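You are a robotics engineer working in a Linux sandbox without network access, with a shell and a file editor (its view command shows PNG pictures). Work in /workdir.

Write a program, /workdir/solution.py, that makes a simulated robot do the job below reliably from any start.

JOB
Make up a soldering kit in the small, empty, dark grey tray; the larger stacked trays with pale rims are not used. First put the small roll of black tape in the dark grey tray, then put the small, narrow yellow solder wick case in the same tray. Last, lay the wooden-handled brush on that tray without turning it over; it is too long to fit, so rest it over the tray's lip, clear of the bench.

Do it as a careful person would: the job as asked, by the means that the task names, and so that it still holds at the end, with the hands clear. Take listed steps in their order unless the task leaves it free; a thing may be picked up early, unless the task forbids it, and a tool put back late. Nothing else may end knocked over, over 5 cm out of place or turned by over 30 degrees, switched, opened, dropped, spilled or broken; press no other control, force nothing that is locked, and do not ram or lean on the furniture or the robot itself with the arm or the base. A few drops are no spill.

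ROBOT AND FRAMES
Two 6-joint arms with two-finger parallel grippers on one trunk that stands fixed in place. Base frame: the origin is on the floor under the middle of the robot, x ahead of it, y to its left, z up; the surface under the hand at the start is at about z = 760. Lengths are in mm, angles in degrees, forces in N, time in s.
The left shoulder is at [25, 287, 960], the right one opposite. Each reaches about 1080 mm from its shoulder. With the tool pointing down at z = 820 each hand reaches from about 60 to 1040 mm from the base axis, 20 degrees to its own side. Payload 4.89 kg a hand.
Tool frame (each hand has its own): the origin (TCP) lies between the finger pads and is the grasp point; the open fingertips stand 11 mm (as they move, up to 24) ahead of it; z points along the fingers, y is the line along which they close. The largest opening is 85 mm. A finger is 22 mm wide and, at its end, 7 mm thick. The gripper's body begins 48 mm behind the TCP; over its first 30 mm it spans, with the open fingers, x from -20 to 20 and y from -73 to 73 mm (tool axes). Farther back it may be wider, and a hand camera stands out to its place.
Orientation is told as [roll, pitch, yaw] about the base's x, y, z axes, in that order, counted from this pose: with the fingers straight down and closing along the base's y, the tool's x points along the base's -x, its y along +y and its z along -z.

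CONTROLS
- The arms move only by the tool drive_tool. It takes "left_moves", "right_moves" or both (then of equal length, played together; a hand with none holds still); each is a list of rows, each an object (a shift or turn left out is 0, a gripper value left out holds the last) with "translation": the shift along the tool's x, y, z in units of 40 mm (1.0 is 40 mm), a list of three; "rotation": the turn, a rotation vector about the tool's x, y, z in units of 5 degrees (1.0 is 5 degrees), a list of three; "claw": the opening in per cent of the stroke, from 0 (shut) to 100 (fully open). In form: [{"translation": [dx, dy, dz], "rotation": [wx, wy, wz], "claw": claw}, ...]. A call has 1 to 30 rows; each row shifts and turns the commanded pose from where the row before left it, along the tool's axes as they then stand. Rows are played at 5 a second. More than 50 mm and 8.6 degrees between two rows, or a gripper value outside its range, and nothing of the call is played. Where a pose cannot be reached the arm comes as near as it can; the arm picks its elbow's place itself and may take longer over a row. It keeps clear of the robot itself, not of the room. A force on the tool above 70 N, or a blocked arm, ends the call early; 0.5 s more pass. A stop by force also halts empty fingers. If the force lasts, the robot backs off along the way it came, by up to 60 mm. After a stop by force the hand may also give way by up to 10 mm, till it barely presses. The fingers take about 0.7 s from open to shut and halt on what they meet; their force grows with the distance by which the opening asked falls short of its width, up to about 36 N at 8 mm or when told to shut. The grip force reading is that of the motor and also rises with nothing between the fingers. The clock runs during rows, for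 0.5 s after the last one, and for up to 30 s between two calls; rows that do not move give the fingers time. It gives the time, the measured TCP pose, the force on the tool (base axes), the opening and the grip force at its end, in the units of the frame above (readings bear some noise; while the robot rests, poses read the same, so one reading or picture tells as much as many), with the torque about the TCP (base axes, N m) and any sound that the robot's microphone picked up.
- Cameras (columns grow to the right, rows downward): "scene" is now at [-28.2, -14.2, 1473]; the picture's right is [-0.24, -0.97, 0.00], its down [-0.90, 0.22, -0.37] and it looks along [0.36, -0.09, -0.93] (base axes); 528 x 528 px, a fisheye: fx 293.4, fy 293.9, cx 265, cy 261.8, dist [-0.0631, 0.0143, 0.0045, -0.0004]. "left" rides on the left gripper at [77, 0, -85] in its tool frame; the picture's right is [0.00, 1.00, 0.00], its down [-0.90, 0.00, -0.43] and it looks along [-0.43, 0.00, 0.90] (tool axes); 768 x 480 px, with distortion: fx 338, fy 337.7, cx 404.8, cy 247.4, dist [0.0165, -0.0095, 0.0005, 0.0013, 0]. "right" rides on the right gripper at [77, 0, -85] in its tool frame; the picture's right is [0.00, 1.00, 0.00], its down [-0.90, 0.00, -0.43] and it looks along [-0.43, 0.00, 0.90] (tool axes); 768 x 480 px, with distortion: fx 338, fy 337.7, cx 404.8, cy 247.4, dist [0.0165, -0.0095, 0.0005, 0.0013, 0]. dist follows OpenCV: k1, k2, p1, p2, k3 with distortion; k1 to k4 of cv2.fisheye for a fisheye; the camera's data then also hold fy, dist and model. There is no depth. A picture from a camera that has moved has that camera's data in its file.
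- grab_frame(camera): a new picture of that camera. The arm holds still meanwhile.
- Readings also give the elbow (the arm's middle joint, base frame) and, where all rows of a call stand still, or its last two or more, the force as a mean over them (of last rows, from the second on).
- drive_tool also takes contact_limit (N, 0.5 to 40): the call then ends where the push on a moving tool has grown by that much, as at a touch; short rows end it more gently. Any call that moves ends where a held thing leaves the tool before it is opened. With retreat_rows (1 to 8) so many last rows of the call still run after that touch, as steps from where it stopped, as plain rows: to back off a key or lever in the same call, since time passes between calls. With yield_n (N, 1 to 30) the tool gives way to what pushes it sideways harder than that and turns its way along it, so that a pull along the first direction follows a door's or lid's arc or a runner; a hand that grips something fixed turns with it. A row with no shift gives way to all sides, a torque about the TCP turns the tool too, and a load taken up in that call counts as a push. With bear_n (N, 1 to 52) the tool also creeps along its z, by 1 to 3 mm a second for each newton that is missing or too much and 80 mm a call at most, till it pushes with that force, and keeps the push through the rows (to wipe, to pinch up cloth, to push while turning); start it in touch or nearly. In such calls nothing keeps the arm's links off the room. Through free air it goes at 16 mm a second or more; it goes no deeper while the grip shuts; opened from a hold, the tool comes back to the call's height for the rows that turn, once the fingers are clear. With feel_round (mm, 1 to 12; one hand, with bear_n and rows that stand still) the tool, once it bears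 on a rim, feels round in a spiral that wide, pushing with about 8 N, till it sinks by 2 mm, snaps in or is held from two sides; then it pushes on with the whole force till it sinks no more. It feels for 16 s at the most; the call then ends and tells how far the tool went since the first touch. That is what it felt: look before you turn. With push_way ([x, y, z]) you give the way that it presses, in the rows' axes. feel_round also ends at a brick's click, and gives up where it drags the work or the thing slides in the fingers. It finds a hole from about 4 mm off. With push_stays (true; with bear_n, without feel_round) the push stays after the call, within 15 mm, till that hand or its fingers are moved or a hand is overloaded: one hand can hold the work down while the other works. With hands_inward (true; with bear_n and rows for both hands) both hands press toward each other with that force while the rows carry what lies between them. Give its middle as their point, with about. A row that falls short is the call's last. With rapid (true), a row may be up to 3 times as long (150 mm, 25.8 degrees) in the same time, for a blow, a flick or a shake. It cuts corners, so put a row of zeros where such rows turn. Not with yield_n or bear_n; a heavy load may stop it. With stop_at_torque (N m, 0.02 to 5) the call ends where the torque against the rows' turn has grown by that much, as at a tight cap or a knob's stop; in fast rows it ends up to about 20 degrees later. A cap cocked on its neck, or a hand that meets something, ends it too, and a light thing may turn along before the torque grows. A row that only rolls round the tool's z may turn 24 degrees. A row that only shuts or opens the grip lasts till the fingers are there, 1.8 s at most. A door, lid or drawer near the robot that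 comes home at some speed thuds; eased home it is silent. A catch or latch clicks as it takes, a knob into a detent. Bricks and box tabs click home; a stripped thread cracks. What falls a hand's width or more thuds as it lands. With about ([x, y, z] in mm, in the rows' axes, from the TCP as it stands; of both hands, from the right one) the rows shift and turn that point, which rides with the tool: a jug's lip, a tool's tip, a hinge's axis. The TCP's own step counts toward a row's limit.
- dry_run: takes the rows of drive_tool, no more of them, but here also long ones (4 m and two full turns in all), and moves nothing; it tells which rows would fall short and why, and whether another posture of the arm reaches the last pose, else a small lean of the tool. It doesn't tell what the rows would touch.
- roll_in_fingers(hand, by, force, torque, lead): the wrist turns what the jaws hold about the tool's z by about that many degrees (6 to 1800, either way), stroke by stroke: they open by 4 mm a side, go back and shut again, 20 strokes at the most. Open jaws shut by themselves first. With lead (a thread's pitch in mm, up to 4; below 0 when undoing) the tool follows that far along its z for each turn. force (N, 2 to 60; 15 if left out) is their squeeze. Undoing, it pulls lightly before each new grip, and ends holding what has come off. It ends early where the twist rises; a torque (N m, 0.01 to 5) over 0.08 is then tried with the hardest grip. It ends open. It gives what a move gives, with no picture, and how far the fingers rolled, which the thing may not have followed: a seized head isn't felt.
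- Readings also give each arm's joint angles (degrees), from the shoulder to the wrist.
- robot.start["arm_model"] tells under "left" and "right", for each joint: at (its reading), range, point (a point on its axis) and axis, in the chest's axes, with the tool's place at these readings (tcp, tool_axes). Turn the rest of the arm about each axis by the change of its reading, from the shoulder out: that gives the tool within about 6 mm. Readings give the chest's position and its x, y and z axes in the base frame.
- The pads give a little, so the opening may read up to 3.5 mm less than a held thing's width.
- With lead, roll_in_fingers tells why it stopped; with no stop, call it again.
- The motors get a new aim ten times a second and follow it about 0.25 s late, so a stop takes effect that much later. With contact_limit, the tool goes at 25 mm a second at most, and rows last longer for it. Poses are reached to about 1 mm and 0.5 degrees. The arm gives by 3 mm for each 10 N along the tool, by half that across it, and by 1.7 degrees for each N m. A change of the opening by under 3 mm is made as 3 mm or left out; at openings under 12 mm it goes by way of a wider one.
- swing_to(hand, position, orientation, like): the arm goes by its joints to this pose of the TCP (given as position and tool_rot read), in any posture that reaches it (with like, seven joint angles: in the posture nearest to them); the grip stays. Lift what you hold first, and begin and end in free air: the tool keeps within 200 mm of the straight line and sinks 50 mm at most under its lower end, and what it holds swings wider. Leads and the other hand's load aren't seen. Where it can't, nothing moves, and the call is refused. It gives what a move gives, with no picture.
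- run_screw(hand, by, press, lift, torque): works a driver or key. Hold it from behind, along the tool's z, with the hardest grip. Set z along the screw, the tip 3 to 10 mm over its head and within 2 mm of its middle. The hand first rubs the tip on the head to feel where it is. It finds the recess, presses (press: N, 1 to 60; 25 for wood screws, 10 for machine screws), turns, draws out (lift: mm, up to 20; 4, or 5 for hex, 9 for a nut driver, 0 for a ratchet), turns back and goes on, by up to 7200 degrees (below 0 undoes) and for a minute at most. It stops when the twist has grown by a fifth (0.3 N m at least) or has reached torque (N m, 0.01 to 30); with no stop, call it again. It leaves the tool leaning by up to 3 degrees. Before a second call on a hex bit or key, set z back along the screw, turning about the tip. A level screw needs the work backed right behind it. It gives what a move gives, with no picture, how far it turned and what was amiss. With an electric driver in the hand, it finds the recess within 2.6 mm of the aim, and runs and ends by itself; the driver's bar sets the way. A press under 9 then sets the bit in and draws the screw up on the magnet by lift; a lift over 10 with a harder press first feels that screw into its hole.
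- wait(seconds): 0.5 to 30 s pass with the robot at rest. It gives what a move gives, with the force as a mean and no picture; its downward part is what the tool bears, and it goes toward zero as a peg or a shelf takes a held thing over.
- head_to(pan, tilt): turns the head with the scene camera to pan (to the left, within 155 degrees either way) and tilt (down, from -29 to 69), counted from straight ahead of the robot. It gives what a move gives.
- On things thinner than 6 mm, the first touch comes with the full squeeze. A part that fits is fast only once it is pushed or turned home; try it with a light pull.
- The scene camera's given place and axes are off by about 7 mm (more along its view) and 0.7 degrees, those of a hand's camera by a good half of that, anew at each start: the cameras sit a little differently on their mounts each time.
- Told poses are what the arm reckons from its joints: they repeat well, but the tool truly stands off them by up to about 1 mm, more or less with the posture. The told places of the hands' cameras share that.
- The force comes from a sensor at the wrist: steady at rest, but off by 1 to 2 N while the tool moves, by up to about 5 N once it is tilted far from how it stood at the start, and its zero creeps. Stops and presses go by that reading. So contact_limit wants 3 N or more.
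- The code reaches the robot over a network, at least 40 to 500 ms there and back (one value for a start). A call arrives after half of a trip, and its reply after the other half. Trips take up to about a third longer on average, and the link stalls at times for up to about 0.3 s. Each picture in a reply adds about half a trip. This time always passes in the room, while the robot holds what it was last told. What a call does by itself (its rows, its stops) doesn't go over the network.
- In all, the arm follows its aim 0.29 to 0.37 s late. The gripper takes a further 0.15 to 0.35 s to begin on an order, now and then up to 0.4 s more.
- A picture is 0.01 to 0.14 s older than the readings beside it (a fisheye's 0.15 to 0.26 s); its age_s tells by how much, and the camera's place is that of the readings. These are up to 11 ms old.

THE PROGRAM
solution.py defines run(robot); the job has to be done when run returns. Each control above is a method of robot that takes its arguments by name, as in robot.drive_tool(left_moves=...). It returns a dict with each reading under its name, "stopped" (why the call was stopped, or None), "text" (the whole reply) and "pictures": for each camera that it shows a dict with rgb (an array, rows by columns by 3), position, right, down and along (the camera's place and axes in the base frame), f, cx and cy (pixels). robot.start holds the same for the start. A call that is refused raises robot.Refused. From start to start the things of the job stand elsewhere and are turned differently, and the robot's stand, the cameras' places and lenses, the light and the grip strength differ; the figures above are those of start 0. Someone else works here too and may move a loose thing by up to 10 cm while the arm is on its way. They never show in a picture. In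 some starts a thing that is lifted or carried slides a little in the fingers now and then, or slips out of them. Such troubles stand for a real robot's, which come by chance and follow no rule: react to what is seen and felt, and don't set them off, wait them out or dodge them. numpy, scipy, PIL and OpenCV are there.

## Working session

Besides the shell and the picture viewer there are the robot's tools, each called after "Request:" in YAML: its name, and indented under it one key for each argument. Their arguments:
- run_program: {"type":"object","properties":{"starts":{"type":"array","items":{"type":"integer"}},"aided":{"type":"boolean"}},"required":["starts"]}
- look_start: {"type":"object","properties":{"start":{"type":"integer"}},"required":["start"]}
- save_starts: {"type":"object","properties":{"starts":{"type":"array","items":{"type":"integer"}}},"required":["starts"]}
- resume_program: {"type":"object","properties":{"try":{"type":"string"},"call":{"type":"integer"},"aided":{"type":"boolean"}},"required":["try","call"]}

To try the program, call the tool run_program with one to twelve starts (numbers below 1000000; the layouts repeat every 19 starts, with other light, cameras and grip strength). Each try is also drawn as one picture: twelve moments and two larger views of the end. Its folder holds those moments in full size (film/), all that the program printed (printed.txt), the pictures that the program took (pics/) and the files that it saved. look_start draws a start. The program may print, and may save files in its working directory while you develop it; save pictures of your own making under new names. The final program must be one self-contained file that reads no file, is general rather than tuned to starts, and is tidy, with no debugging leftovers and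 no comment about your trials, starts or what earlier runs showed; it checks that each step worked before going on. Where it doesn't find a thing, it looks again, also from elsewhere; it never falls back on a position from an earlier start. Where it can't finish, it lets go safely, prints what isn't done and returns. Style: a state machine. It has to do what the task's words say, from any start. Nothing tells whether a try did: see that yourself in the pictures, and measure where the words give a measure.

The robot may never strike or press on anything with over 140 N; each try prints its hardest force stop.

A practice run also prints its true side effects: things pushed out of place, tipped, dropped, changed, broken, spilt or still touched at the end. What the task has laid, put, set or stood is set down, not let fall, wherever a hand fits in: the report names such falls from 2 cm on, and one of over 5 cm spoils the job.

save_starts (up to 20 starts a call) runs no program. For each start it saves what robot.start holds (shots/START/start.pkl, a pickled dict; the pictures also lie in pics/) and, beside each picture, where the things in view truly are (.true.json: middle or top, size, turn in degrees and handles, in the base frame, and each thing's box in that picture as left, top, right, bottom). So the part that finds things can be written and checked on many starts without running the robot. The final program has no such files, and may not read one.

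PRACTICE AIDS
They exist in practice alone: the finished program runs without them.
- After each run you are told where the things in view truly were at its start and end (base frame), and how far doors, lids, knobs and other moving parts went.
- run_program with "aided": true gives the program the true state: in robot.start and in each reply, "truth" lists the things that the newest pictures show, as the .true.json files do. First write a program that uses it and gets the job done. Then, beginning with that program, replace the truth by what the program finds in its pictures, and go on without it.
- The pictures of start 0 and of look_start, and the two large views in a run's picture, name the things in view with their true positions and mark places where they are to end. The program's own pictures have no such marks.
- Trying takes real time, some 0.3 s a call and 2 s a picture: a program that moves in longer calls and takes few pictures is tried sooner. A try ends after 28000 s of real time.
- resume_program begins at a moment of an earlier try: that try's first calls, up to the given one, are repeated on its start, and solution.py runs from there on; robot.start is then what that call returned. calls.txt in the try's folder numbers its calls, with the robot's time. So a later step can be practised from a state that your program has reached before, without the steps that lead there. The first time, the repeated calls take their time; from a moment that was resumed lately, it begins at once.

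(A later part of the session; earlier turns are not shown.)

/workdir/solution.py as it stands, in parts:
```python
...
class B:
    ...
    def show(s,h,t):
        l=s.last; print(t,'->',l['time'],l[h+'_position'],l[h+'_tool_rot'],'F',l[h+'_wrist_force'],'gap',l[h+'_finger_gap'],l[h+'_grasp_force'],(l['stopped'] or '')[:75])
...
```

```bash
cd /workdir; for s in 10 19 12; do echo == $s; grep -B3 -E "MOVED|LOST" runs/003_start$s/printed.txt | cut -c1-230; done; echo; grep -h "^grip 0" runs/003_start*/printed.txt | awk '{print $(NF-1),$NF}' | tr '\n' ';'; echo; grep -hE "PIC [0-9]+ (lifted|preplace)" runs/003_start*/printed.txt | python3 -c "
import sys,ast
for l in sys.stdin:
    t=ast.literal_eval(l[l.index('['):]); print([(x[0][:3],x[1][2],x[3]) for x in t if x[1][2]>790],end=' ')
"
```

```text
== 10
grip 0 -> 76.6 [615.2, 17.2, 791.7] [0.1, -0.2, -19.0] F [0.5, 0.7, 2.6] gap 0.0 12.0 
move [616.  17. 850.] -19.0 -> 77.8 [615.9, 17.1, 831.2] [0.0, 0.1, -19.0] F [0.2, 0.0, -0.8] gap 0.0 16.4 stopped in row 3 (left hand): the held thing left the tool; the commanded p
  PIC 17 lifted [('insula', [437.0, -254.0, 772.0], 152.0, 0), ('solder', [409.0, -301.0, 768.0], -120.0, 0), ('dustin', [536.0, 53.0, 766.0], -24.0, 0), ('salvag', [439.0, -286.0, 768.0], -120.0, 0)]
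LOST lift
== 19
grip 0 -> 44.0 [528.7, -350.0, 784.7] [-0.1, 0.2, -67.9] F [0.0, -0.2, 0.3] gap 0.0 21.0 
move [ 529.  -350.   849.5] -68.0 -> 45.7 [528.6, -350.2, 849.6] [0.0, -0.4, -68.4] F [0.1, 0.1, -0.4] gap 0.0 20.8 
  PIC 10 lifted [('insula', [500.0, -66.0, 772.0], -179.0, 0), ('solder', [490.0, -307.0, 764.0], -66.0, 0), ('dustin', [529.0, 337.0, 766.0], 47.0, 0), ('salvag', [505.0, -97.0, 768.0], -114.0, 0)]
LOST lift
== 12
grip 0 -> 48.9 [494.7, -268.8, 784.5] [0.0, -0.4, 87.9] F [0.3, 0.3, 0.2] gap 0.0 18.2 
move [ 495.  -268.   849.5] 88.0 -> 50.7 [495.2, -267.8, 850.1] [0.0, 0.1, 87.8] F [0.5, 0.1, -0.3] gap 0.0 18.9 
  PIC 10 lifted [('insula', [617.0, -115.0, 772.0], -63.0, 0), ('solder', [488.0, -344.0, 764.0], 86.0, 0), ('dustin', [507.0, 164.0, 766.0], 38.0, 0), ('salvag', [587.0, -127.0, 768.0], 168.0, 0)]
LOST lift

34.6 21.9;10.3 21.6;0.0 12.0;17.9 21.3;35.0 22.7;0.0 18.2;10.3 22.7;17.9 22.4;36.0 26.1;10.6 25.7;18.2 25.5;35.6 25.7;0.0 21.0;10.4 26.0;18.1 26.1;35.2 37.4;10.5 37.7;18.0 37.9;34.9 26.6;10.4 27.1;18.0 26.6;34.8 28.7;10.4 28.8;17.9 29.2;35.5 41.2;10.4 42.0;17.9 41.5;
[('ins', 833.0, 1)] [('ins', 809.0, 0)] [('sol', 829.0, 0)] [('sol', 804.0, 0)] [] [('dus', 830.0, 0)] [('dus', 806.0, 0)] [('ins', 834.0, 0)] [('ins', 809.0, 0)] [] [('sol', 829.0, 1)] [('sol', 804.0, 1)] [('dus', 831.0, 0)] [('dus', 806.0, 0)] [('ins', 834.0, 0)] [('ins', 808.0, 0)] [('sol', 829.0, 1)] [('sol', 804.0, 1)] [('dus', 831.0, 0)] [('dus', 806.0, 0)] [('ins', 832.0, 1)] [('ins', 808.0, 1)] [] [('sol', 829.0, 0)] [('sol', 803.0, 1)] [('dus', 830.0, 0)] [('dus', 806.0, 1)] [('ins', 834.0, 1)] [('ins', 809.0, 1)] [('sol', 830.0, 1)] [('sol', 804.0, 0)] [('dus', 831.0, 0)] [('dus', 805.0, 1)] [('ins', 833.0, 0)] [('ins', 808.0, 0)] [('sol', 829.0, 0)] [('sol', 804.0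, 0)] [('dus', 830.0, 1)] [('dus', 806.0, 0)] [('ins', 833.0, 0)] [('ins', 808.0, 0)] [('sol', 828.0, 0)] [('sol', 804.0, 0)] [('dus', 831.0, 1)] [('dus', 806.0, 0)] [('ins', 833.0, 0)] [('ins', 807.0, 0)] [('sol', 829.0, 0)] [('sol', 804.0, 1)] [('dus', 831.0, 0)] [('dus', 806.0, 0)] 
```

```bash
cd /workdir; python3 - <<'E'
import pickle,numpy as np,cv2
from PIL import Image
W=Image.new('RGB',(1536,3*440))
for i,(s,k) in enumerate([(3,0),(12,0),(16,1)]):
    L=pickle.load(open(f'runs/003_start{s}/log.pkl','rb'))
    ims=[e['pic']['rgb'] for e in L if e['hand']==['right','left'][k] and e['gap']>84]
    m=np.max(ims,0)
    W.paste(Image.fromarray(m).crop((0,260,768,480)).resize((1536,440),Image.BICUBIC),(0,440*i))
W.save('dev/z.png')
E
```

```text
(no output)
```

View /workdir/dev/z.png

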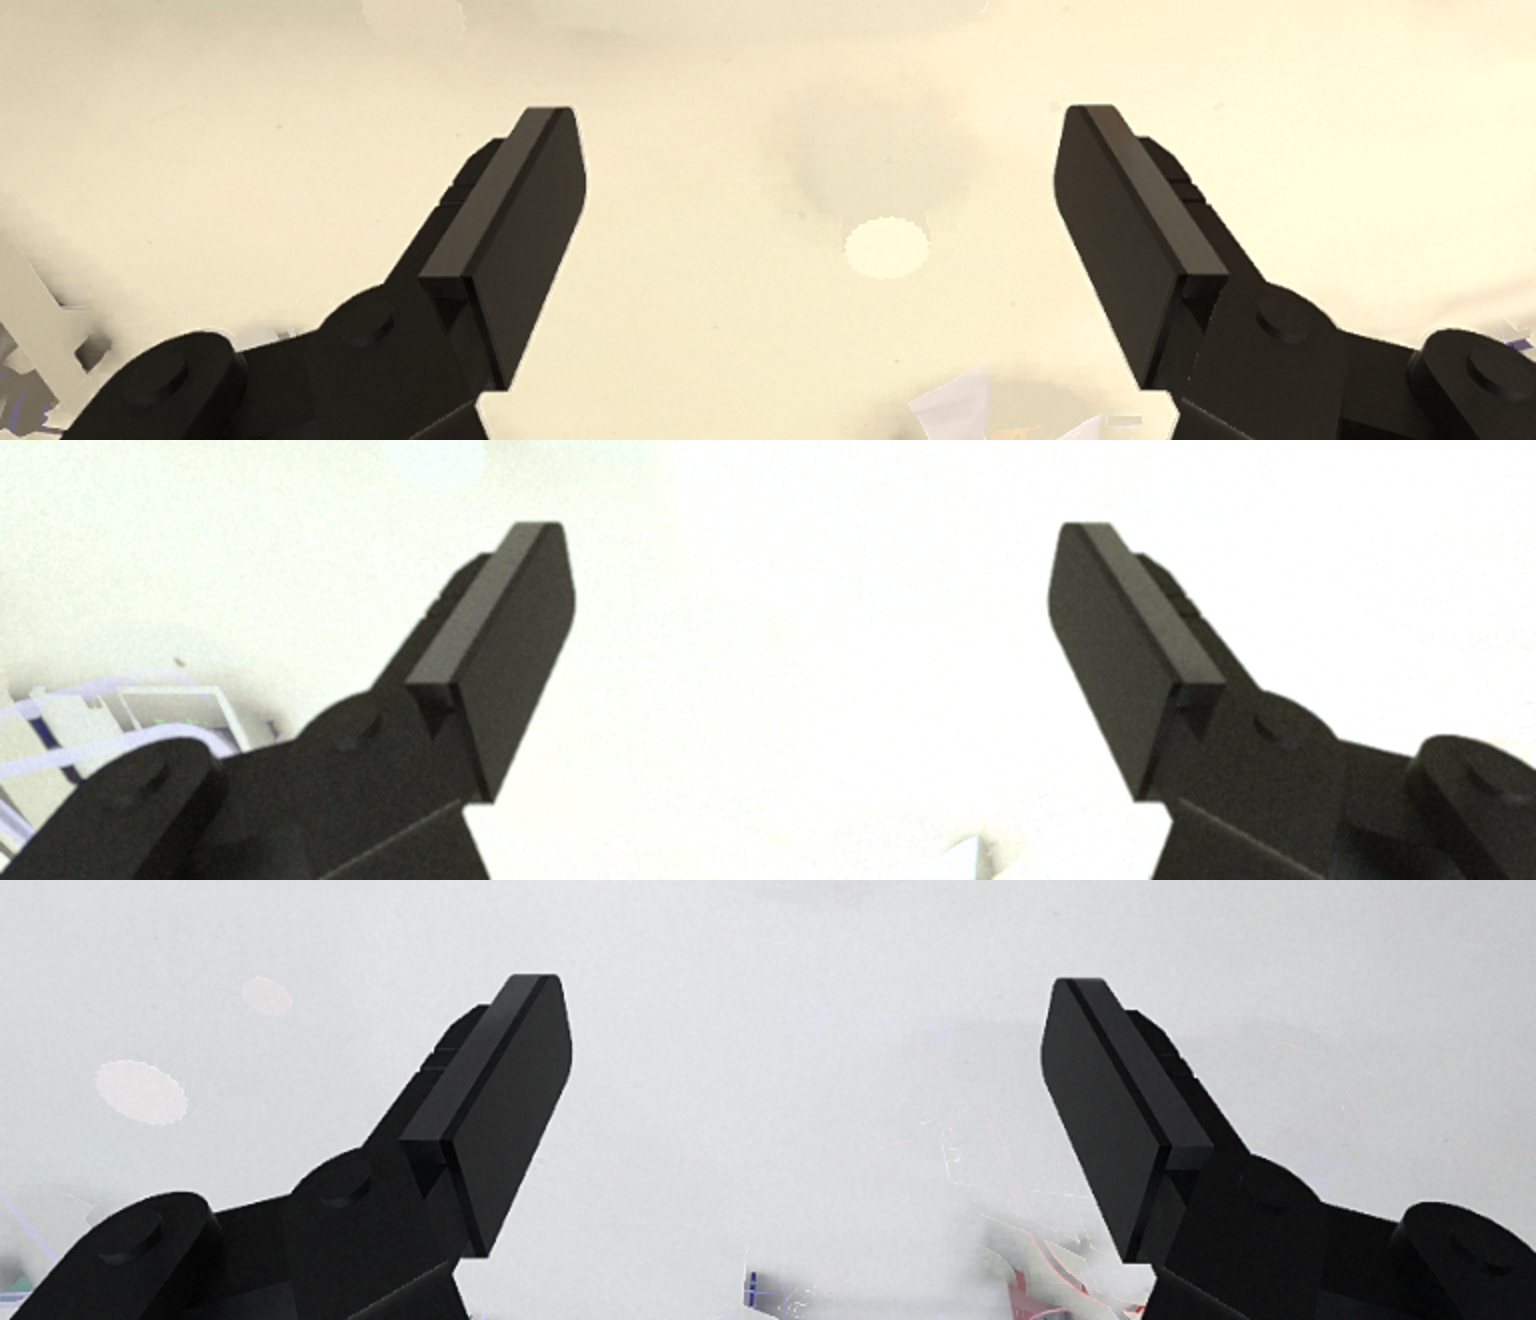

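```bash
cd /workdir; cat > dev/data.py <<'E'
import pickle,glob,json,numpy as np
N={'tape':'insulating tape roll','case':'solder wick case','brush':'dusting brush','tray':'salvage tray'}
def truth(lst):
    return {k:x for k,n in N.items() for x in lst if x['name']==n and 'centre' in x}
def logs():
    for f in sorted(glob.glob('/workdir/runs/*/log.pkl')):
        L=pickle.load(open(f,'rb'))
        for e in L: e['T']=truth(e['truth'])
        yield f.split('/')[-2],L
E
python3 - <<'E'
import sys; sys.path.insert(0,'dev')
from data import *
from PIL import Image
import cv2
def proj(p,X):
    c=np.array([p['right'],p['down'],p['along']])@(np.array(X)-p['position']); return c[:2]/c[2]*p['f']+[p['cx'],p['cy']]
tiles=[]
for name,L in logs():
    row=[]
    def crop(e,k,r):
        u,v=proj(e['pic'],e['T'][k]['centre']).astype(int)
        return Image.fromarray(e['pic']['rgb']).crop((u-r,v-r,u+r,v+r)).resize((190,190),Image.BICUBIC)
    hov=[e for e in L if e['tag']=='hover']; chk=[e for e in L if e['tag']=='check']; pre=[e for e in L if e['tag']=='preplace']
    row=[crop(L[0],'case',40),crop(hov[0],'tape',60),crop(hov[1],'case',50),crop(chk[0],'tray',100),crop(chk[1],'tray',100),crop(chk[2],'tray',110),crop(pre[0],'tape',110),crop(pre[1],'case',110)]
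    tiles.append(row)
W=Image.new('RGB',(190*8,190*len(tiles)))
for j,r in enumerate(tiles):
    for i,t in enumerate(r): W.paste(t,(190*i,190*j))
W.save('dev/z.png')
E
```

```text
(no output)
```

View /workdir/dev/z.png

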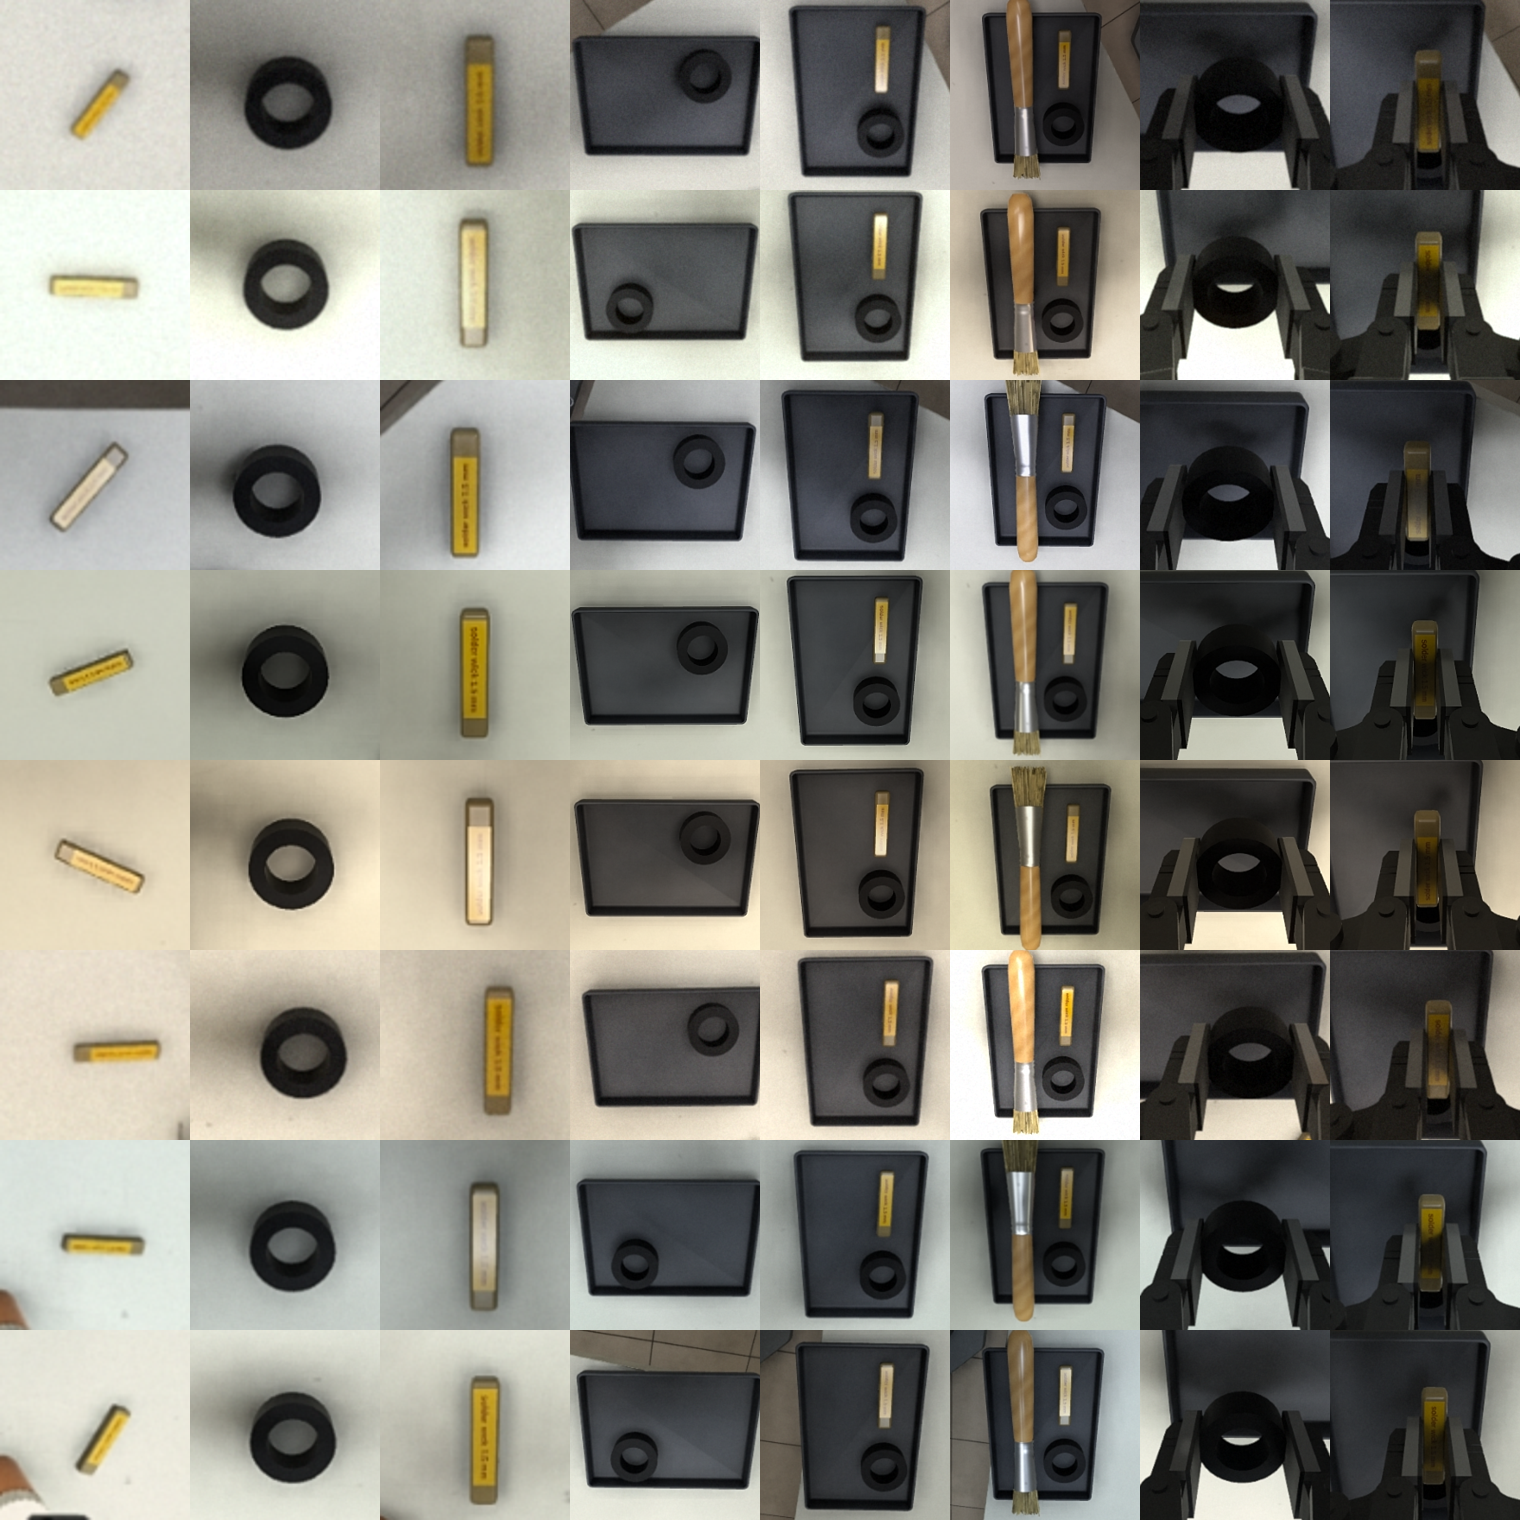

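```bash
cd /workdir; cat > dev/meas.py <<'E'
import sys; sys.path.insert(0,'/workdir/dev')
from data import *
from PIL import Image
import cv2
from scipy.spatial.transform import Rotation as Rot
def proj(p,X):
    c=(X-p['position'])@np.array([p['right'],p['down'],p['along']]).T
    K=np.array([[p['f'],0,p['cx']],[0,p['fy'],p['cy']],[0,0,1]])
    return cv2.projectPoints(c.reshape(-1,1,3),np.zeros(3),np.zeros(3),K,np.array(p['dist'],float))[0].reshape(X.shape[:-1]+(2,)).astype('f4')
def rect(e,k,z,L,W,s=8):
    t=e['T'][k]; a=np.radians(t['yaw']); u,v=np.meshgrid(np.arange(-L,L,1/s),np.arange(-W,W,1/s))
    X=np.stack([t['centre'][0]+u*np.cos(a)-v*np.sin(a),t['centre'][1]+u*np.sin(a)+v*np.cos(a),0*u+z],-1)
    m=proj(e['pic'],X); im=cv2.remap(e['pic']['rgb'],m[...,0],m[...,1],cv2.INTER_CUBIC)
    for x in range(-L,L,10): im[:8,int((x+L)*s)]=(255,0,0); im[::6,int((x+L)*s)]=(255,0,0)
    for y in range(-W,W,5): im[int((y+W)*s),::6]=(0,0,255)
    return im
ims=[]
for name,L in list(logs())[3:6]:
    e=[e for e in L if e['tag']=='hover' and e['hand']=='left'][-1]
    ims.append(rect(e,'brush',766,90,15))
# mean finger silhouette over the saved starts, with the nominal pad drawn in
acc=[]
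for s in range(19):
    d=pickle.load(open(f'/workdir/shots/{s}/start.pkl','rb'))
    for h in('left','right'):
        g=d['pictures'][h]['rgb'].mean(2); acc.append(g<0.45*np.percentile(g,75))
m=(np.mean(acc,0)*255).astype('u1'); m=cv2.cvtColor(np.where(m>200,60,np.where(m>150,120,220)).astype('u1'),cv2.COLOR_GRAY2RGB)
ims.append(cv2.resize(m[280:480,160:640],None,fx=3,fy=3,interpolation=cv2.INTER_NEAREST))
p=dict(d['pictures']['left']); t=np.radians(25.5)
p.update(position=np.array([77,0,-85.]),right=[0,1,0],down=[-np.cos(t),0,-np.sin(t)],along=[-np.sin(t),0,np.cos(t)])
for sg in(1,-1):
    P=np.array([[11,50,-27],[11,50,10.5],[11,42.6,10.5],[-11,42.6,10.5],[-11,42.6,-27],[11,42.6,-27]],float)*[1,sg,1]
    cv2.polylines(ims[-1],[((proj(p,P)+.5-[160,280])*3).astype('i4')],True,(255,0,0))
Image.fromarray(np.vstack(ims)).save('/workdir/dev/z.png')
E
python3 dev/meas.py
```

```text
(no output)
```

View /workdir/dev/z.png

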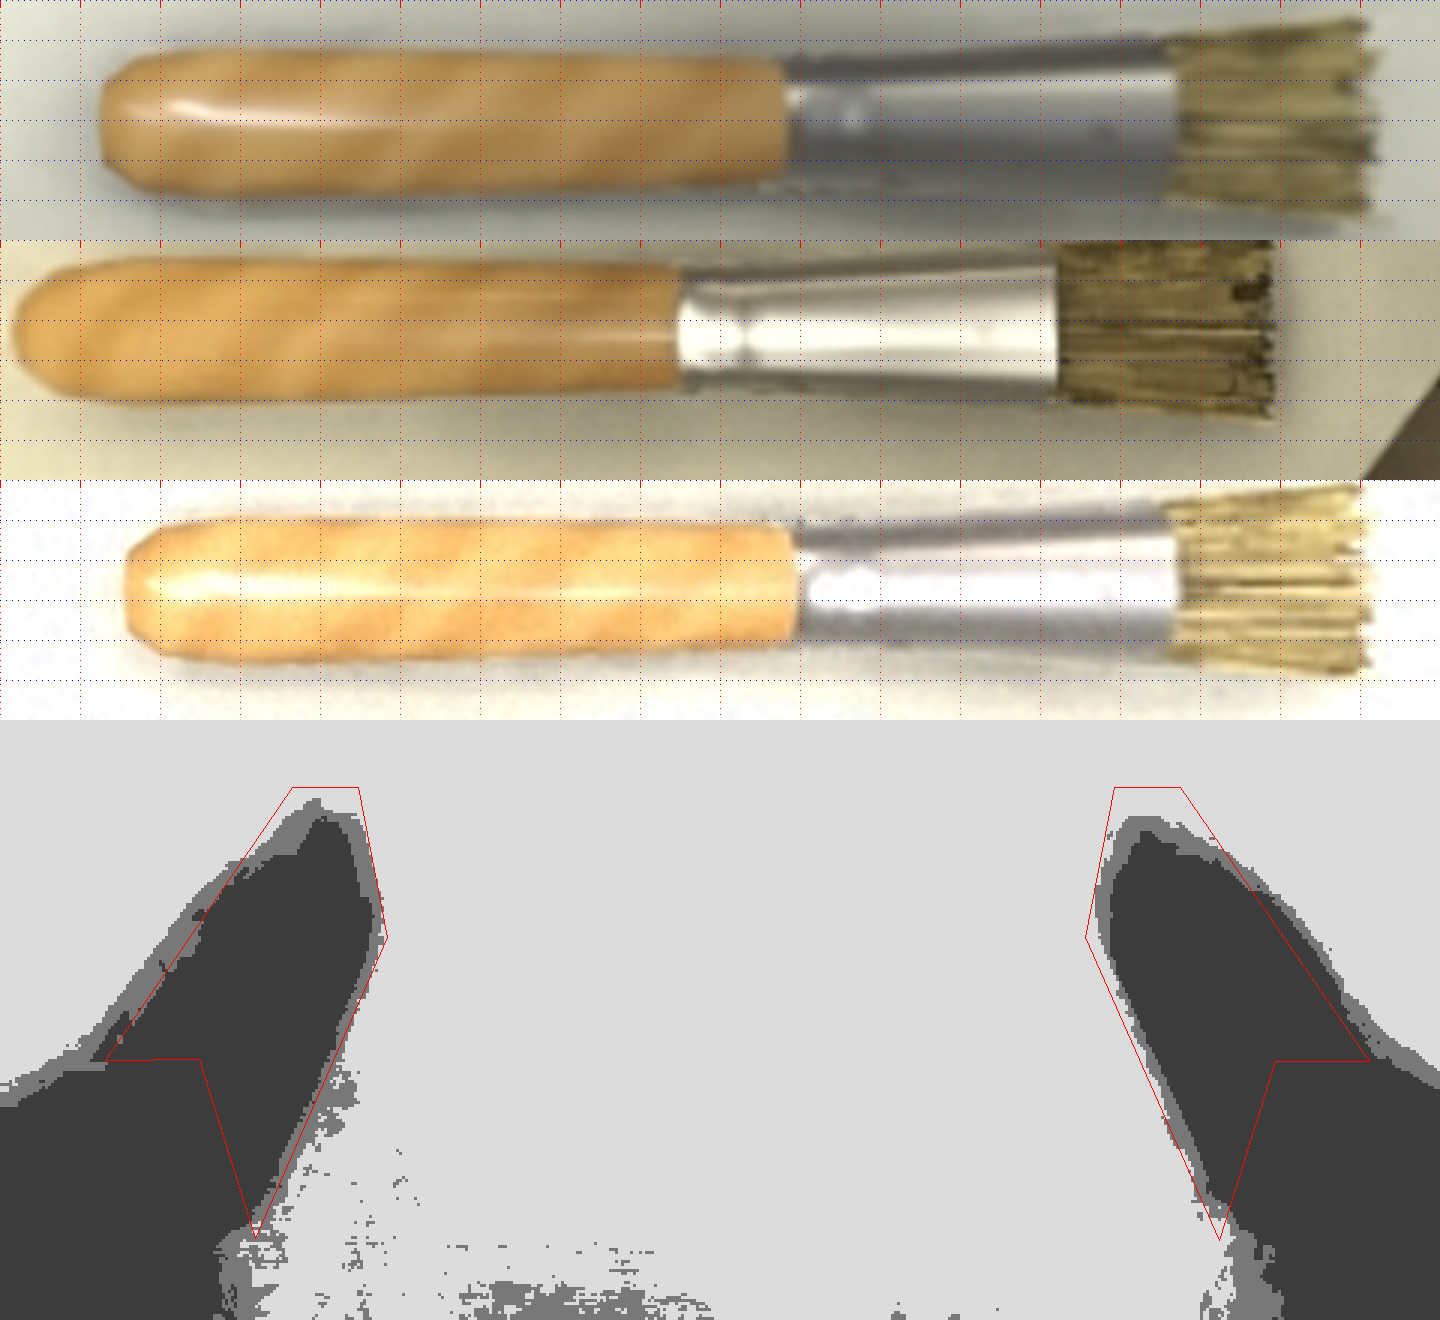

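```bash
cd /workdir; cat > dev/vision.py <<'E'
import itertools
from dataclasses import dataclass

import cv2
import numpy as np
from scipy.spatial.transform import Rotation

BENCH_Z = 760.0
FULL_GAP = 85.0
FINGERS_DOWN = np.diag([-1.0, 1.0, -1.0])


# ---------------------------------------------------------------- geometry

def wrap(angle, period=360.0):
    return (angle + period / 2) % period - period / 2


def turn(points, angle):
    """Turn points (..., 2) about the origin by an angle, or an array of angles, in degrees."""
    points = np.asarray(points, float)
    cos, sin = np.cos(np.radians(angle)), np.sin(np.radians(angle))
    x, y = points[..., 0], points[..., 1]
    return np.stack([cos * x - sin * y, sin * x + cos * y], -1)


def tool_axes(rpy):
    return Rotation.from_euler("xyz", rpy, degrees=True).as_matrix() @ FINGERS_DOWN


def tip_reach(gap):
    """How far the fingertips stand ahead of the TCP at this opening."""
    return float(np.interp(gap, [0, 20, 30, 42, 55, 70, 85], [23.5, 23.6, 23.2, 21.8, 19.5, 15.8, 10.4]))


def grid(*axes):
    return np.array(list(itertools.product(*axes)), float)


@dataclass
class Spot:
    """A place and a heading on the bench, with how well a picture bears them out."""
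    xy: np.ndarray
    yaw: float
    match: float = 1.0
    seen: float = 1.0

    def to_base(self, local):
        return self.xy + turn(local, self.yaw)

    def to_local(self, xy):
        return turn(np.asarray(xy) - self.xy, -self.yaw)

    def distance(self, other):
        return float(np.linalg.norm(self.xy - other.xy))


class Outline:
    """A thing's outline from above, the heights of its side, and how it stands out from its ground."""

    def __init__(self, corners, heights, shade, contrast, period):
        self.corners = np.array(corners, float)
        self.heights, self.shade, self.contrast, self.period = heights, shade, contrast, period
        self.length, self.width = np.ptp(self.corners, axis=0)
        edges = np.roll(self.corners, -1, 0) - self.corners
        lengths = np.linalg.norm(edges, axis=1)
        along = (np.arange(96) + 0.5) / 96 * lengths.sum()
        edge = np.searchsorted(np.cumsum(lengths), along)
        ways = edges[edge] / lengths[edge, None]
        self.points = self.corners[edge] + ways * (along - np.cumsum(lengths)[edge] + lengths[edge])[:, None]
        self.normals = turn(ways, -90)


def box(length, width):
    return np.array([[1, -1], [1, 1], [-1, 1], [-1, -1]]) * [length / 2, width / 2]


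def disc(diameter):
    return turn([diameter / 2, 0], np.arange(0, 360, 15))


def mirrored(profile):
    return [(x, -y) for x, y in profile] + list(reversed(profile))


TRAY = Outline(box(130, 90), (0, 16), "dark", 0.5, 180)
TAPE = Outline(disc(35), (0, 16), "dark", 0.3, 0)
CASE = Outline(box(48, 10), (0, 8), "unblue", 0.25, 180)
CASE_ON_DARK = Outline(box(46, 9), (8, 8), "red", 0.3, 180)
BRUSH = Outline(mirrored([(-77, 3), (-72, 7.5), (-62, 9), (7, 7.3), (54, 9.5), (77, 11.5)]), (6, 6), "yellow", 0.2, 360)


# ------------------------------------------------------------------ vision

def read_at(image, xy):
    """Bilinear samples of an image at points (rows, columns, 2); NaN outside it."""
    xy = xy.astype(np.float32)
    return cv2.remap(image, xy[..., 0], xy[..., 1], cv2.INTER_LINEAR, borderValue=(np.nan,) * 4)


class Camera:
    """A hand camera: its lens, and its mount in the tool frame as checked against the fingertips."""

    def __init__(self, picture, position, rpy):
        tool = tool_axes(rpy)
        self.lens = picture
        self.axes = self.axes_of(picture) @ tool
        self.told_place = tool.T @ (np.asarray(picture["position"]) - position)
        self.shift = np.zeros(3)
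        self.checked = False

    @staticmethod
    def axes_of(picture):
        return np.array([picture["right"], picture["down"], picture["along"]], float)

    def pixels(self, rays):
        """Pixels of rays given in the camera's axes."""
        depth = np.maximum(rays[..., 2], 1e-3)
        x, y = (np.clip(rays[..., i] / depth, -1.8, 1.8) for i in (0, 1))
        k1, k2, p1, p2, k3 = self.lens["dist"]
        r2 = x * x + y * y
        radial = 1 + r2 * (k1 + r2 * (k2 + r2 * k3))
        u = x * radial + 2 * p1 * x * y + p2 * (r2 + 2 * x * x)
        v = y * radial + 2 * p2 * x * y + p1 * (r2 + 2 * y * y)
        return np.stack([u * self.lens["f"] + self.lens["cx"], v * self.lens["fy"] + self.lens["cy"]], -1)

    def tool_pixels(self, points, shift):
        return self.pixels((points - self.told_place - shift) @ self.axes.T)

    def check_mount(self, pictures, gap):
        """Find the camera's shift on its mount that lays the finger pads' edges on those in the pictures."""
        greys = [picture["rgb"].mean(2) for picture in pictures]
        grey = np.max([g / np.percentile(g, 75) for g in greys], axis=0).clip(0, 1)
        grey = cv2.GaussianBlur(grey.astype(np.float32), (0, 0), 1.0)
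        inner, tip = gap / 2, tip_reach(gap)
        edges = [((10.3, inner + 1, tip - 0.8), (10.3, inner + 6, tip - 0.8), (0.6, 0, 0.8)),
                 ((11, inner + 7.4, tip - 3), (11, inner + 7.4, tip - 10), (0, 1, 0)),
                 ((8, inner, tip), (-7, inner, tip), (0, -1, 0)),
                 ((-11, inner, tip - 4), (-11, inner, tip - 20), (0, -1, 0))]
        points = np.concatenate([np.linspace(a, b, 8) * [1, side, 1] for side in (1, -1) for a, b, _ in edges])
        normals = np.repeat([np.multiply(n, [1, side, 1]) for side in (1, -1) for _, _, n in edges], 8, axis=0)
        shift = np.zeros(3)
        for step, count in ((1.0, 12), (0.5, 3), (0.2, 3)):
            span = step * np.arange(-count, count + 1)
            shifts = (shift + grid(span, span, span))[:, None]
            reach = max(step, 0.6) * normals
            steps = (read_at(grey, self.tool_pixels(points + reach, shifts))
                     - read_at(grey, self.tool_pixels(points - reach, shifts)))
            best = np.argmax(np.nan_to_num(steps).mean(1))
            shift = shifts[best, 0]
        self.quality = np.mean(steps[best] > 0.15), steps[best].mean()
        if np.mean(steps[best] > 0.15) > 0.8:
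            self.shift, self.checked = shift, True

    def gripper_mask(self, shape, gap):
        """The pixels that the gripper covers at this opening."""
        inner, tip = gap / 2, tip_reach(gap)
        pad = grid((-12, 12), (inner - 0.7, inner + 8.5), (tip + 1, tip - 39))
        back = grid((-9, 9), (inner + 14,), (tip - 10,)), grid((-14, 14), (inner + 22,), (tip - 40,))
        links = grid((-20, 20), (inner - 2, inner + 32), (tip - 40,)), grid((-20, 20), (inner / 2, 78), (-45,))
        mask = np.zeros(shape, np.uint8)
        for side in (1, -1):
            for part in (np.vstack([pad, *back]), np.vstack(links)):
                corners = self.tool_pixels(part * [1, side, 1], self.shift).astype(np.int32)
                cv2.fillConvexPoly(mask, cv2.convexHull(corners), 1)
        mask[-8:] = 1
        return mask > 0


class View:
    """One picture of a hand camera, with the gripper blanked out."""

    def __init__(self, camera, picture, gap):
        self.camera = camera
        self.axes = camera.axes_of(picture)
        self.origin = np.asarray(picture["position"]) + self.axes.T @ camera.axes @ camera.shift
        self.rgb = picture["rgb"].astype(np.float32)
        self.rgb[camera.gripper_mask(self.rgb.shape[:2], gap)] = np.nan

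    def plan(self, middle, half, level=BENCH_Z):
        return Plan(self, np.asarray(middle, float), half, level)


class Plan:
    """A view laid flat on a level plane, at a millimetre a pixel; columns run along x, rows along y."""

    def __init__(self, view, middle, half, level):
        self.corner = np.round(middle - half)
        self.eye, self.eye_height = view.origin[:2], view.origin[2] - level
        xs, ys = np.meshgrid(*(c + np.arange(2 * h + 1) for c, h in zip(self.corner, np.broadcast_to(half, 2))))
        rays = (np.stack([xs, ys, np.full_like(xs, level)], -1) - view.origin) @ view.axes.T
        rgb = read_at(view.rgb, view.camera.pixels(rays))
        self.hidden = np.isnan(rgb[..., 0])
        rgb[self.hidden] = 128 if self.hidden.all() else np.percentile(rgb[~self.hidden], 70, axis=0)
        self.log = np.log(cv2.GaussianBlur(rgb, (0, 0), 0.6) + 8)

    def shade(self, name):
        """A map that is high on a thing and low on its ground."""
        red, green, blue = cv2.split(self.log)
        if name == "dark":
            return -(red + green + blue) / 3
        if name == "yellow":
            return (red + green) / 2 - blue
        if name == "red":
            return red
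        return cv2.morphologyEx(-blue, cv2.MORPH_CLOSE, cv2.getStructuringElement(cv2.MORPH_ELLIPSE, (11, 11)))

    def cast(self, xy, height):
        """The pixels at which points at a height above the plane show."""
        scale = self.eye_height / (self.eye_height - np.asarray(height, float))
        return self.eye + (xy - self.eye) * scale[..., None] - self.corner

    def edge_steps(self, outline, shade, poses, reach):
        """For each pose (x, y, yaw), the step in shade across each point of the outline."""
        points = poses[:, None, :2] + turn(outline.points, poses[:, 2:])
        normals = turn(outline.normals, poses[:, 2:])
        facing = np.sum(normals * (self.eye - points), -1) > 0
        pixels = self.cast(points, np.where(facing, *outline.heights))
        return read_at(shade, pixels - reach * normals) - read_at(shade, pixels + reach * normals)

    def fit(self, outline, shade, guess):
        """Slide and turn the outline from a guess till it lies on the edges."""
        shade = np.where(self.hidden, np.float32(np.nan), shade)
        pose = np.array([*guess.xy, guess.yaw])
        span = np.arange(-2, 3)
        for step in (3.0, 1.5, 0.75, 0.3):
            twist = np.degrees(step / (outline.length / 2)) if outline.period else 0
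            moves = grid(step * np.arange(-3, 4), step * span, twist * span if twist else [0])
            poses = pose + np.column_stack([turn(moves[:, :2], pose[2]), moves[:, 2]])
            steps = np.nan_to_num(self.edge_steps(outline, shade, poses, max(step, 1.0)))
            pose = poses[np.argmax(np.arcsinh(steps / outline.contrast).mean(1))]
        steps = self.edge_steps(outline, shade, pose[None], 2.0)[0]
        steps = steps[~np.isnan(steps)]
        match = np.clip(steps / outline.contrast, 0, 1).mean() if steps.size else 0.0
        return Spot(pose[:2], pose[2], float(match), steps.size / len(outline.points))

    def guesses(self, outline, shade, count):
        """The places where a patch of the outline's shape stands out most."""
        size = int(outline.width * 1.2 + 12) | 1
        patch = cv2.morphologyEx(shade, cv2.MORPH_TOPHAT, np.ones((size, size), np.uint8))
        patch = np.where(self.hidden, 0, np.minimum(patch / (1.5 * outline.contrast), 1)).astype(np.float32)
        patch = cv2.blur(patch, (3, 3))[::2, ::2]
        half = int(np.hypot(outline.length, outline.width) / 4) + 7
        yaws = np.arange(0, outline.period or 1, 10 if outline.length < 100 else 5)
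        responses = []
        for yaw in yaws:
            body = np.zeros((2 * half + 1,) * 2, np.uint8)
            cv2.fillPoly(body, [np.int32((turn(outline.corners, yaw) / 2 + half) * 16)], 1, shift=4)
            rim = cv2.dilate(body, np.ones((11, 11), np.uint8)) - body
            responses.append(cv2.filter2D(patch, -1, body / body.sum() - rim / rim.sum(), borderType=cv2.BORDER_CONSTANT))
        best, which = np.max(responses, 0), np.argmax(responses, 0)
        found = []
        for _ in range(count):
            _, peak, _, (column, row) = cv2.minMaxLoc(best)
            if peak < 0.15:
                break
            cv2.circle(best, (column, row), int(outline.length / 5), 0, -1)
            shown = self.corner + 2 * np.array([column, row])
            xy = self.eye + (shown - self.eye) * (1 - np.mean(outline.heights) / self.eye_height)
            found.append(Spot(xy, float(yaws[which[row, column]]), peak))
        return found

    def search(self, outline, count=5):
        shade = self.shade(outline.shade)
        return [(g, self.fit(outline, shade, g)) for g in self.guesses(outline, shade, count)]
E
cat > dev/ev1.py <<'E'
import sys,time; sys.path.insert(0,'/workdir/dev')
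from data import *
from vision import *
np.set_printoptions(precision=1,suppress=True,linewidth=200)
for name,L in logs():
    for h in('right','left'):
        E=[e for e in L if e['hand']==h]
        cam=Camera(E[0]['pic'],E[0]['pos'],E[0]['rot'])
        op=[e for e in E if e['gap']>84]
        out=[]
        for sel in ([op[0]],[op[-1]],op):
            cam.shift=np.zeros(3); cam.check_mount([e['pic'] for e in sel],op[0]['gap']); out.append((cam.shift,round(float(cam.quality[0]),2)))
        errs=[]
        for e in E:
            if e['tag'] in('survey','check','preplace','final') and 'tray' in e['T']:
                t=e['T']['tray']; P=View(cam,e['pic'],e['gap']).plan(t['centre'][:2],120)
                f=P.fit(TRAY,P.shade('dark'),Spot(np.array(t['centre'][:2]),t['yaw']))
                if f.seen>.3: errs.append((e['tag'][0],*turn(f.xy-t['centre'][:2],-e['rot'][2])))
        print(name[4:],h[0],*[f'{a}{b}' for a,b in out],' '.join(f'{t}({x:.1f},{y:.1f})' for t,x,y in errs))
E
python3 dev/ev1.py
```

```text
start10 r [0. 0. 0.]0.8 [0. 0. 0.]0.72 [ 0.5 -1.   6.3]0.97 s(-0.1,-1.1) p(0.3,0.8) c(-0.3,-0.0) p(0.3,0.5) c(-0.5,-0.4) s(-1.7,-2.1)
start10 l [0. 0. 0.]0.64 [ 0.5  1.7 -4.7]1.0 [ 0.3  1.7 -4.7]1.0 p(0.3,-0.4) c(-0.7,-0.7) f(0.4,-0.2)
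start12 r [0. 0. 0.]0.72 [0. 0. 0.]0.5 [-0.8 -0.3 -0.5]0.98 s(1.4,-5.5) p(-0.5,-1.2) c(-0.4,-1.2) p(-0.4,0.3) c(-0.8,-1.2) s(2.3,-7.4)
start12 l [ 4.5  0.5 -2.5]0.88 [ 4.7  0.5 -2.7]0.98 [ 4.5  0.5 -2.5]0.98 s(5.2,-8.0) p(-0.3,-2.3) c(-0.5,-3.0) f(-0.4,-3.4)
start16 r [0. 0. 0.]0.78 [4.5 3.5 6.3]0.84 [4.3 3.5 6.5]0.97 s(0.7,-2.6) p(0.0,0.0) c(-0.0,-0.8) p(0.0,-0.7) c(-1.0,-1.2) s(3.4,-3.9)
start16 l [0. 0. 0.]0.64 [ 1.7  1.5 -0.7]0.88 [ 1.5  1.5 -0.5]0.98 s(-3.1,2.4) p(-0.8,-0.0) c(-1.5,0.7) f(-1.2,0.8)
start19 r [0. 0. 0.]0.62 [0. 0. 0.]0.75 [0.8 0.  1.4]1.0 s(-0.1,-4.9) p(1.5,-0.7) c(1.0,-0.7) p(0.7,0.0) c(-0.4,-1.0) s(-2.5,-8.2)
start19 l [0.8 0.3 6.7]0.89 [0.5 0.3 6.8]0.98 [0.3 0.3 6.9]0.98 s(-3.8,-3.7) p(-0.3,0.0) c(-1.5,0.0) f(-3.7,-0.8)
start3 r [0. 0. 0.]0.69 [0. 0. 0.]0.8 [ 3.8 -1.7  0.7]0.98 s(-1.6,-1.7) p(-0.0,0.3) c(-0.5,-1.1) p(-1.2,-0.3) c(-1.2,-0.8) s(-2.5,-1.8)
start3 l [ 8.3 -5.   0.9]0.83 [ 8.3 -5.   0.9]0.98 [ 8.3 -5.   0.9]0.97 s(1.6,-3.7) p(-0.7,-1.5) c(-0.0,-1.5) f(0.6,-1.1)
start6 r [0. 0. 0.]0.61 [ 2.5 -5.2  3. ]0.94 [ 2.7 -5.2  2.8]0.98 s(-1.6,5.1) p(-0.7,2.5) c(-0.8,2.2) p(-1.0,0.4) c(-2.2,1.2) s(-1.8,6.3)
start6 l [3.3 1.8 0.9]0.94 [3.7 1.8 0.3]0.98 [3.5 1.8 0.7]0.97 s(-2.3,1.9) p(-1.5,-0.3) c(-2.2,0.3) f(-1.4,0.5)
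start7 r [0. 0. 0.]0.7 [0. 0. 0.]0.78 [ 4.7 -2.7  1.8]0.98 s(-2.7,-0.5) p(-0.7,0.3) c(-1.8,0.3) p(0.0,-0.3) c(-1.5,0.0) s(-3.6,-1.9)
start7 l [0. 0. 0.]0.77 [-1.   2.2  0.8]0.98 [-1.2  2.2  1. ]0.98 p(-1.0,-0.0) c(-2.2,0.0) f(-1.7,-0.2)
start8 r [0. 0. 0.]0.62 [ 5.2 -2.5  2. ]0.83 [ 5.  -2.5  2.2]0.97 s(0.8,-0.3) p(-0.8,-0.0) c(-0.8,-0.5) p(1.3,1.1) c(0.5,0.4) s(2.2,-1.1)
start8 l [ 2.3  2.5 -0.5]0.95 [ 2.3  2.5 -0.5]1.0 [ 2.3  2.5 -0.5]1.0 s(-0.2,1.2) p(1.2,0.0) c(1.5,0.3) f(-0.7,-0.4)
```

```bash
cd /workdir; cat >> dev/data.py <<'E'
def shots():
    for d in sorted(glob.glob('/workdir/shots/*')):
        s=pickle.load(open(d+'/start.pkl','rb'))
        th=[]
        for c in('scene','left','right'): th+=json.load(open(f'{d}/pics/000_{c}.true.json'))['things']
        yield 'shot'+d.split('/')[-1],[dict(tag='start',hand=h,pic=s['pictures'][h],pos=s[h+'_position'],rot=s[h+'_tool_rot'],gap=s[h+'_finger_gap'],T=truth(th)) for h in('right','left')]
E
cat > dev/ev2.py <<'E'
import sys,time; sys.path.insert(0,'/workdir/dev')
from data import *
from vision import *
import itertools
rows=[]
t0=time.time()
for name,L in itertools.chain(logs(),shots()):
    allT={}
    for e in L[:2]: allT.update(e['T'])
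    for h in('right','left'):
        E=[e for e in L if e['hand']==h]
        cam=Camera(E[0]['pic'],E[0]['pos'],E[0]['rot'])
        op=[e for e in E if e['gap']>84]
        cam.check_mount([e['pic'] for e in op],op[0]['gap'])
        for e in E:
            i=[x is e for x in L].index(True)
            if e['tag'] in('lifted','carried','preplace'): continue
            V=View(cam,e['pic'],e['gap'])
            P=V.plan((560,e['pos'][1]),(280,420)) if e['tag'] in('survey','start') else V.plan(e['pos'][:2],170)
            for k,o in(('tray',TRAY),('tape',TAPE),('case',CASE),('case2',CASE_ON_DARK),('brush',BRUSH)):
                t=e['T'].get(k.strip('2'))
                hit=False
                for g,f in P.search(o):
                    d=np.linalg.norm(f.xy-t['centre'][:2]) if t else 999
                    ok=d<16 and (not o.period or abs(wrap(f.yaw-t['yaw'],o.period))<8)
                    hit|=ok
                    rows.append(dict(name=name,i=i,tag=e['tag'],k=k,ok=ok,d=d,peak=g.match,match=f.match,seen=f.seen,xy=f.xy,yaw=f.yaw,z=t['centre'][2] if t else 0))
                if t and not hit:
                    f=P.fit(o,P.shade(o.shade),Spot(np.array(t['centre'][:2]),t['yaw']))
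                    if f.seen>.9: rows.append(dict(name=name,i=i,tag=e['tag'],k=k,ok=None,d=0,peak=0,match=f.match,seen=f.seen,xy=f.xy,yaw=f.yaw,z=t['centre'][2]))
pickle.dump(rows,open('/workdir/dev/rows.pkl','wb'))
print(time.time()-t0)
E
cat > dev/ev2r.py <<'E'
import pickle,numpy as np
rows=pickle.load(open('/workdir/dev/rows.pkl','rb'))
def fmt(r): return f"{r['name'].split('_')[-1]}#{r['i']}{r['tag'][0]} m{r['match']:.2f} p{r['peak']:.2f} s{r['seen']:.2f} ({r['xy'][0]:.0f},{r['xy'][1]:.0f}) d{r['d']:.0f}"
Z={'tray':[768],'tape':[768,772],'case':[764],'case2':[768],'brush':[766,781]}
for k in Z:
    for z in Z[k]:
        R=[r for r in rows if r['k']==k and r['seen']>.75]
        tp=sorted([r for r in R if r['ok'] and r['z']==z],key=lambda r:r['match'])
        print(k,z,'TP',len(tp),'minpeak %.2f'%min(r['peak'] for r in tp),*[fmt(r) for r in tp[:3]],sep=' | ')
        ms=[r for r in R if r['ok'] is None and r['z']==z]
        print('   MISS',len(ms),*[fmt(r) for r in ms[:4]],sep=' | ')
    fp=sorted([r for r in R if r['ok'] is not None and not r['ok']],key=lambda r:-r['match'])
    print('   FP',*[fmt(r) for r in fp[:6]],sep=' | ')
E
python3 dev/ev2.py; python3 dev/ev2r.py
```

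```text
Still running in the background as job /tmp/bash_jobs.1000/7aff61db7ddd (pid 1440).
```

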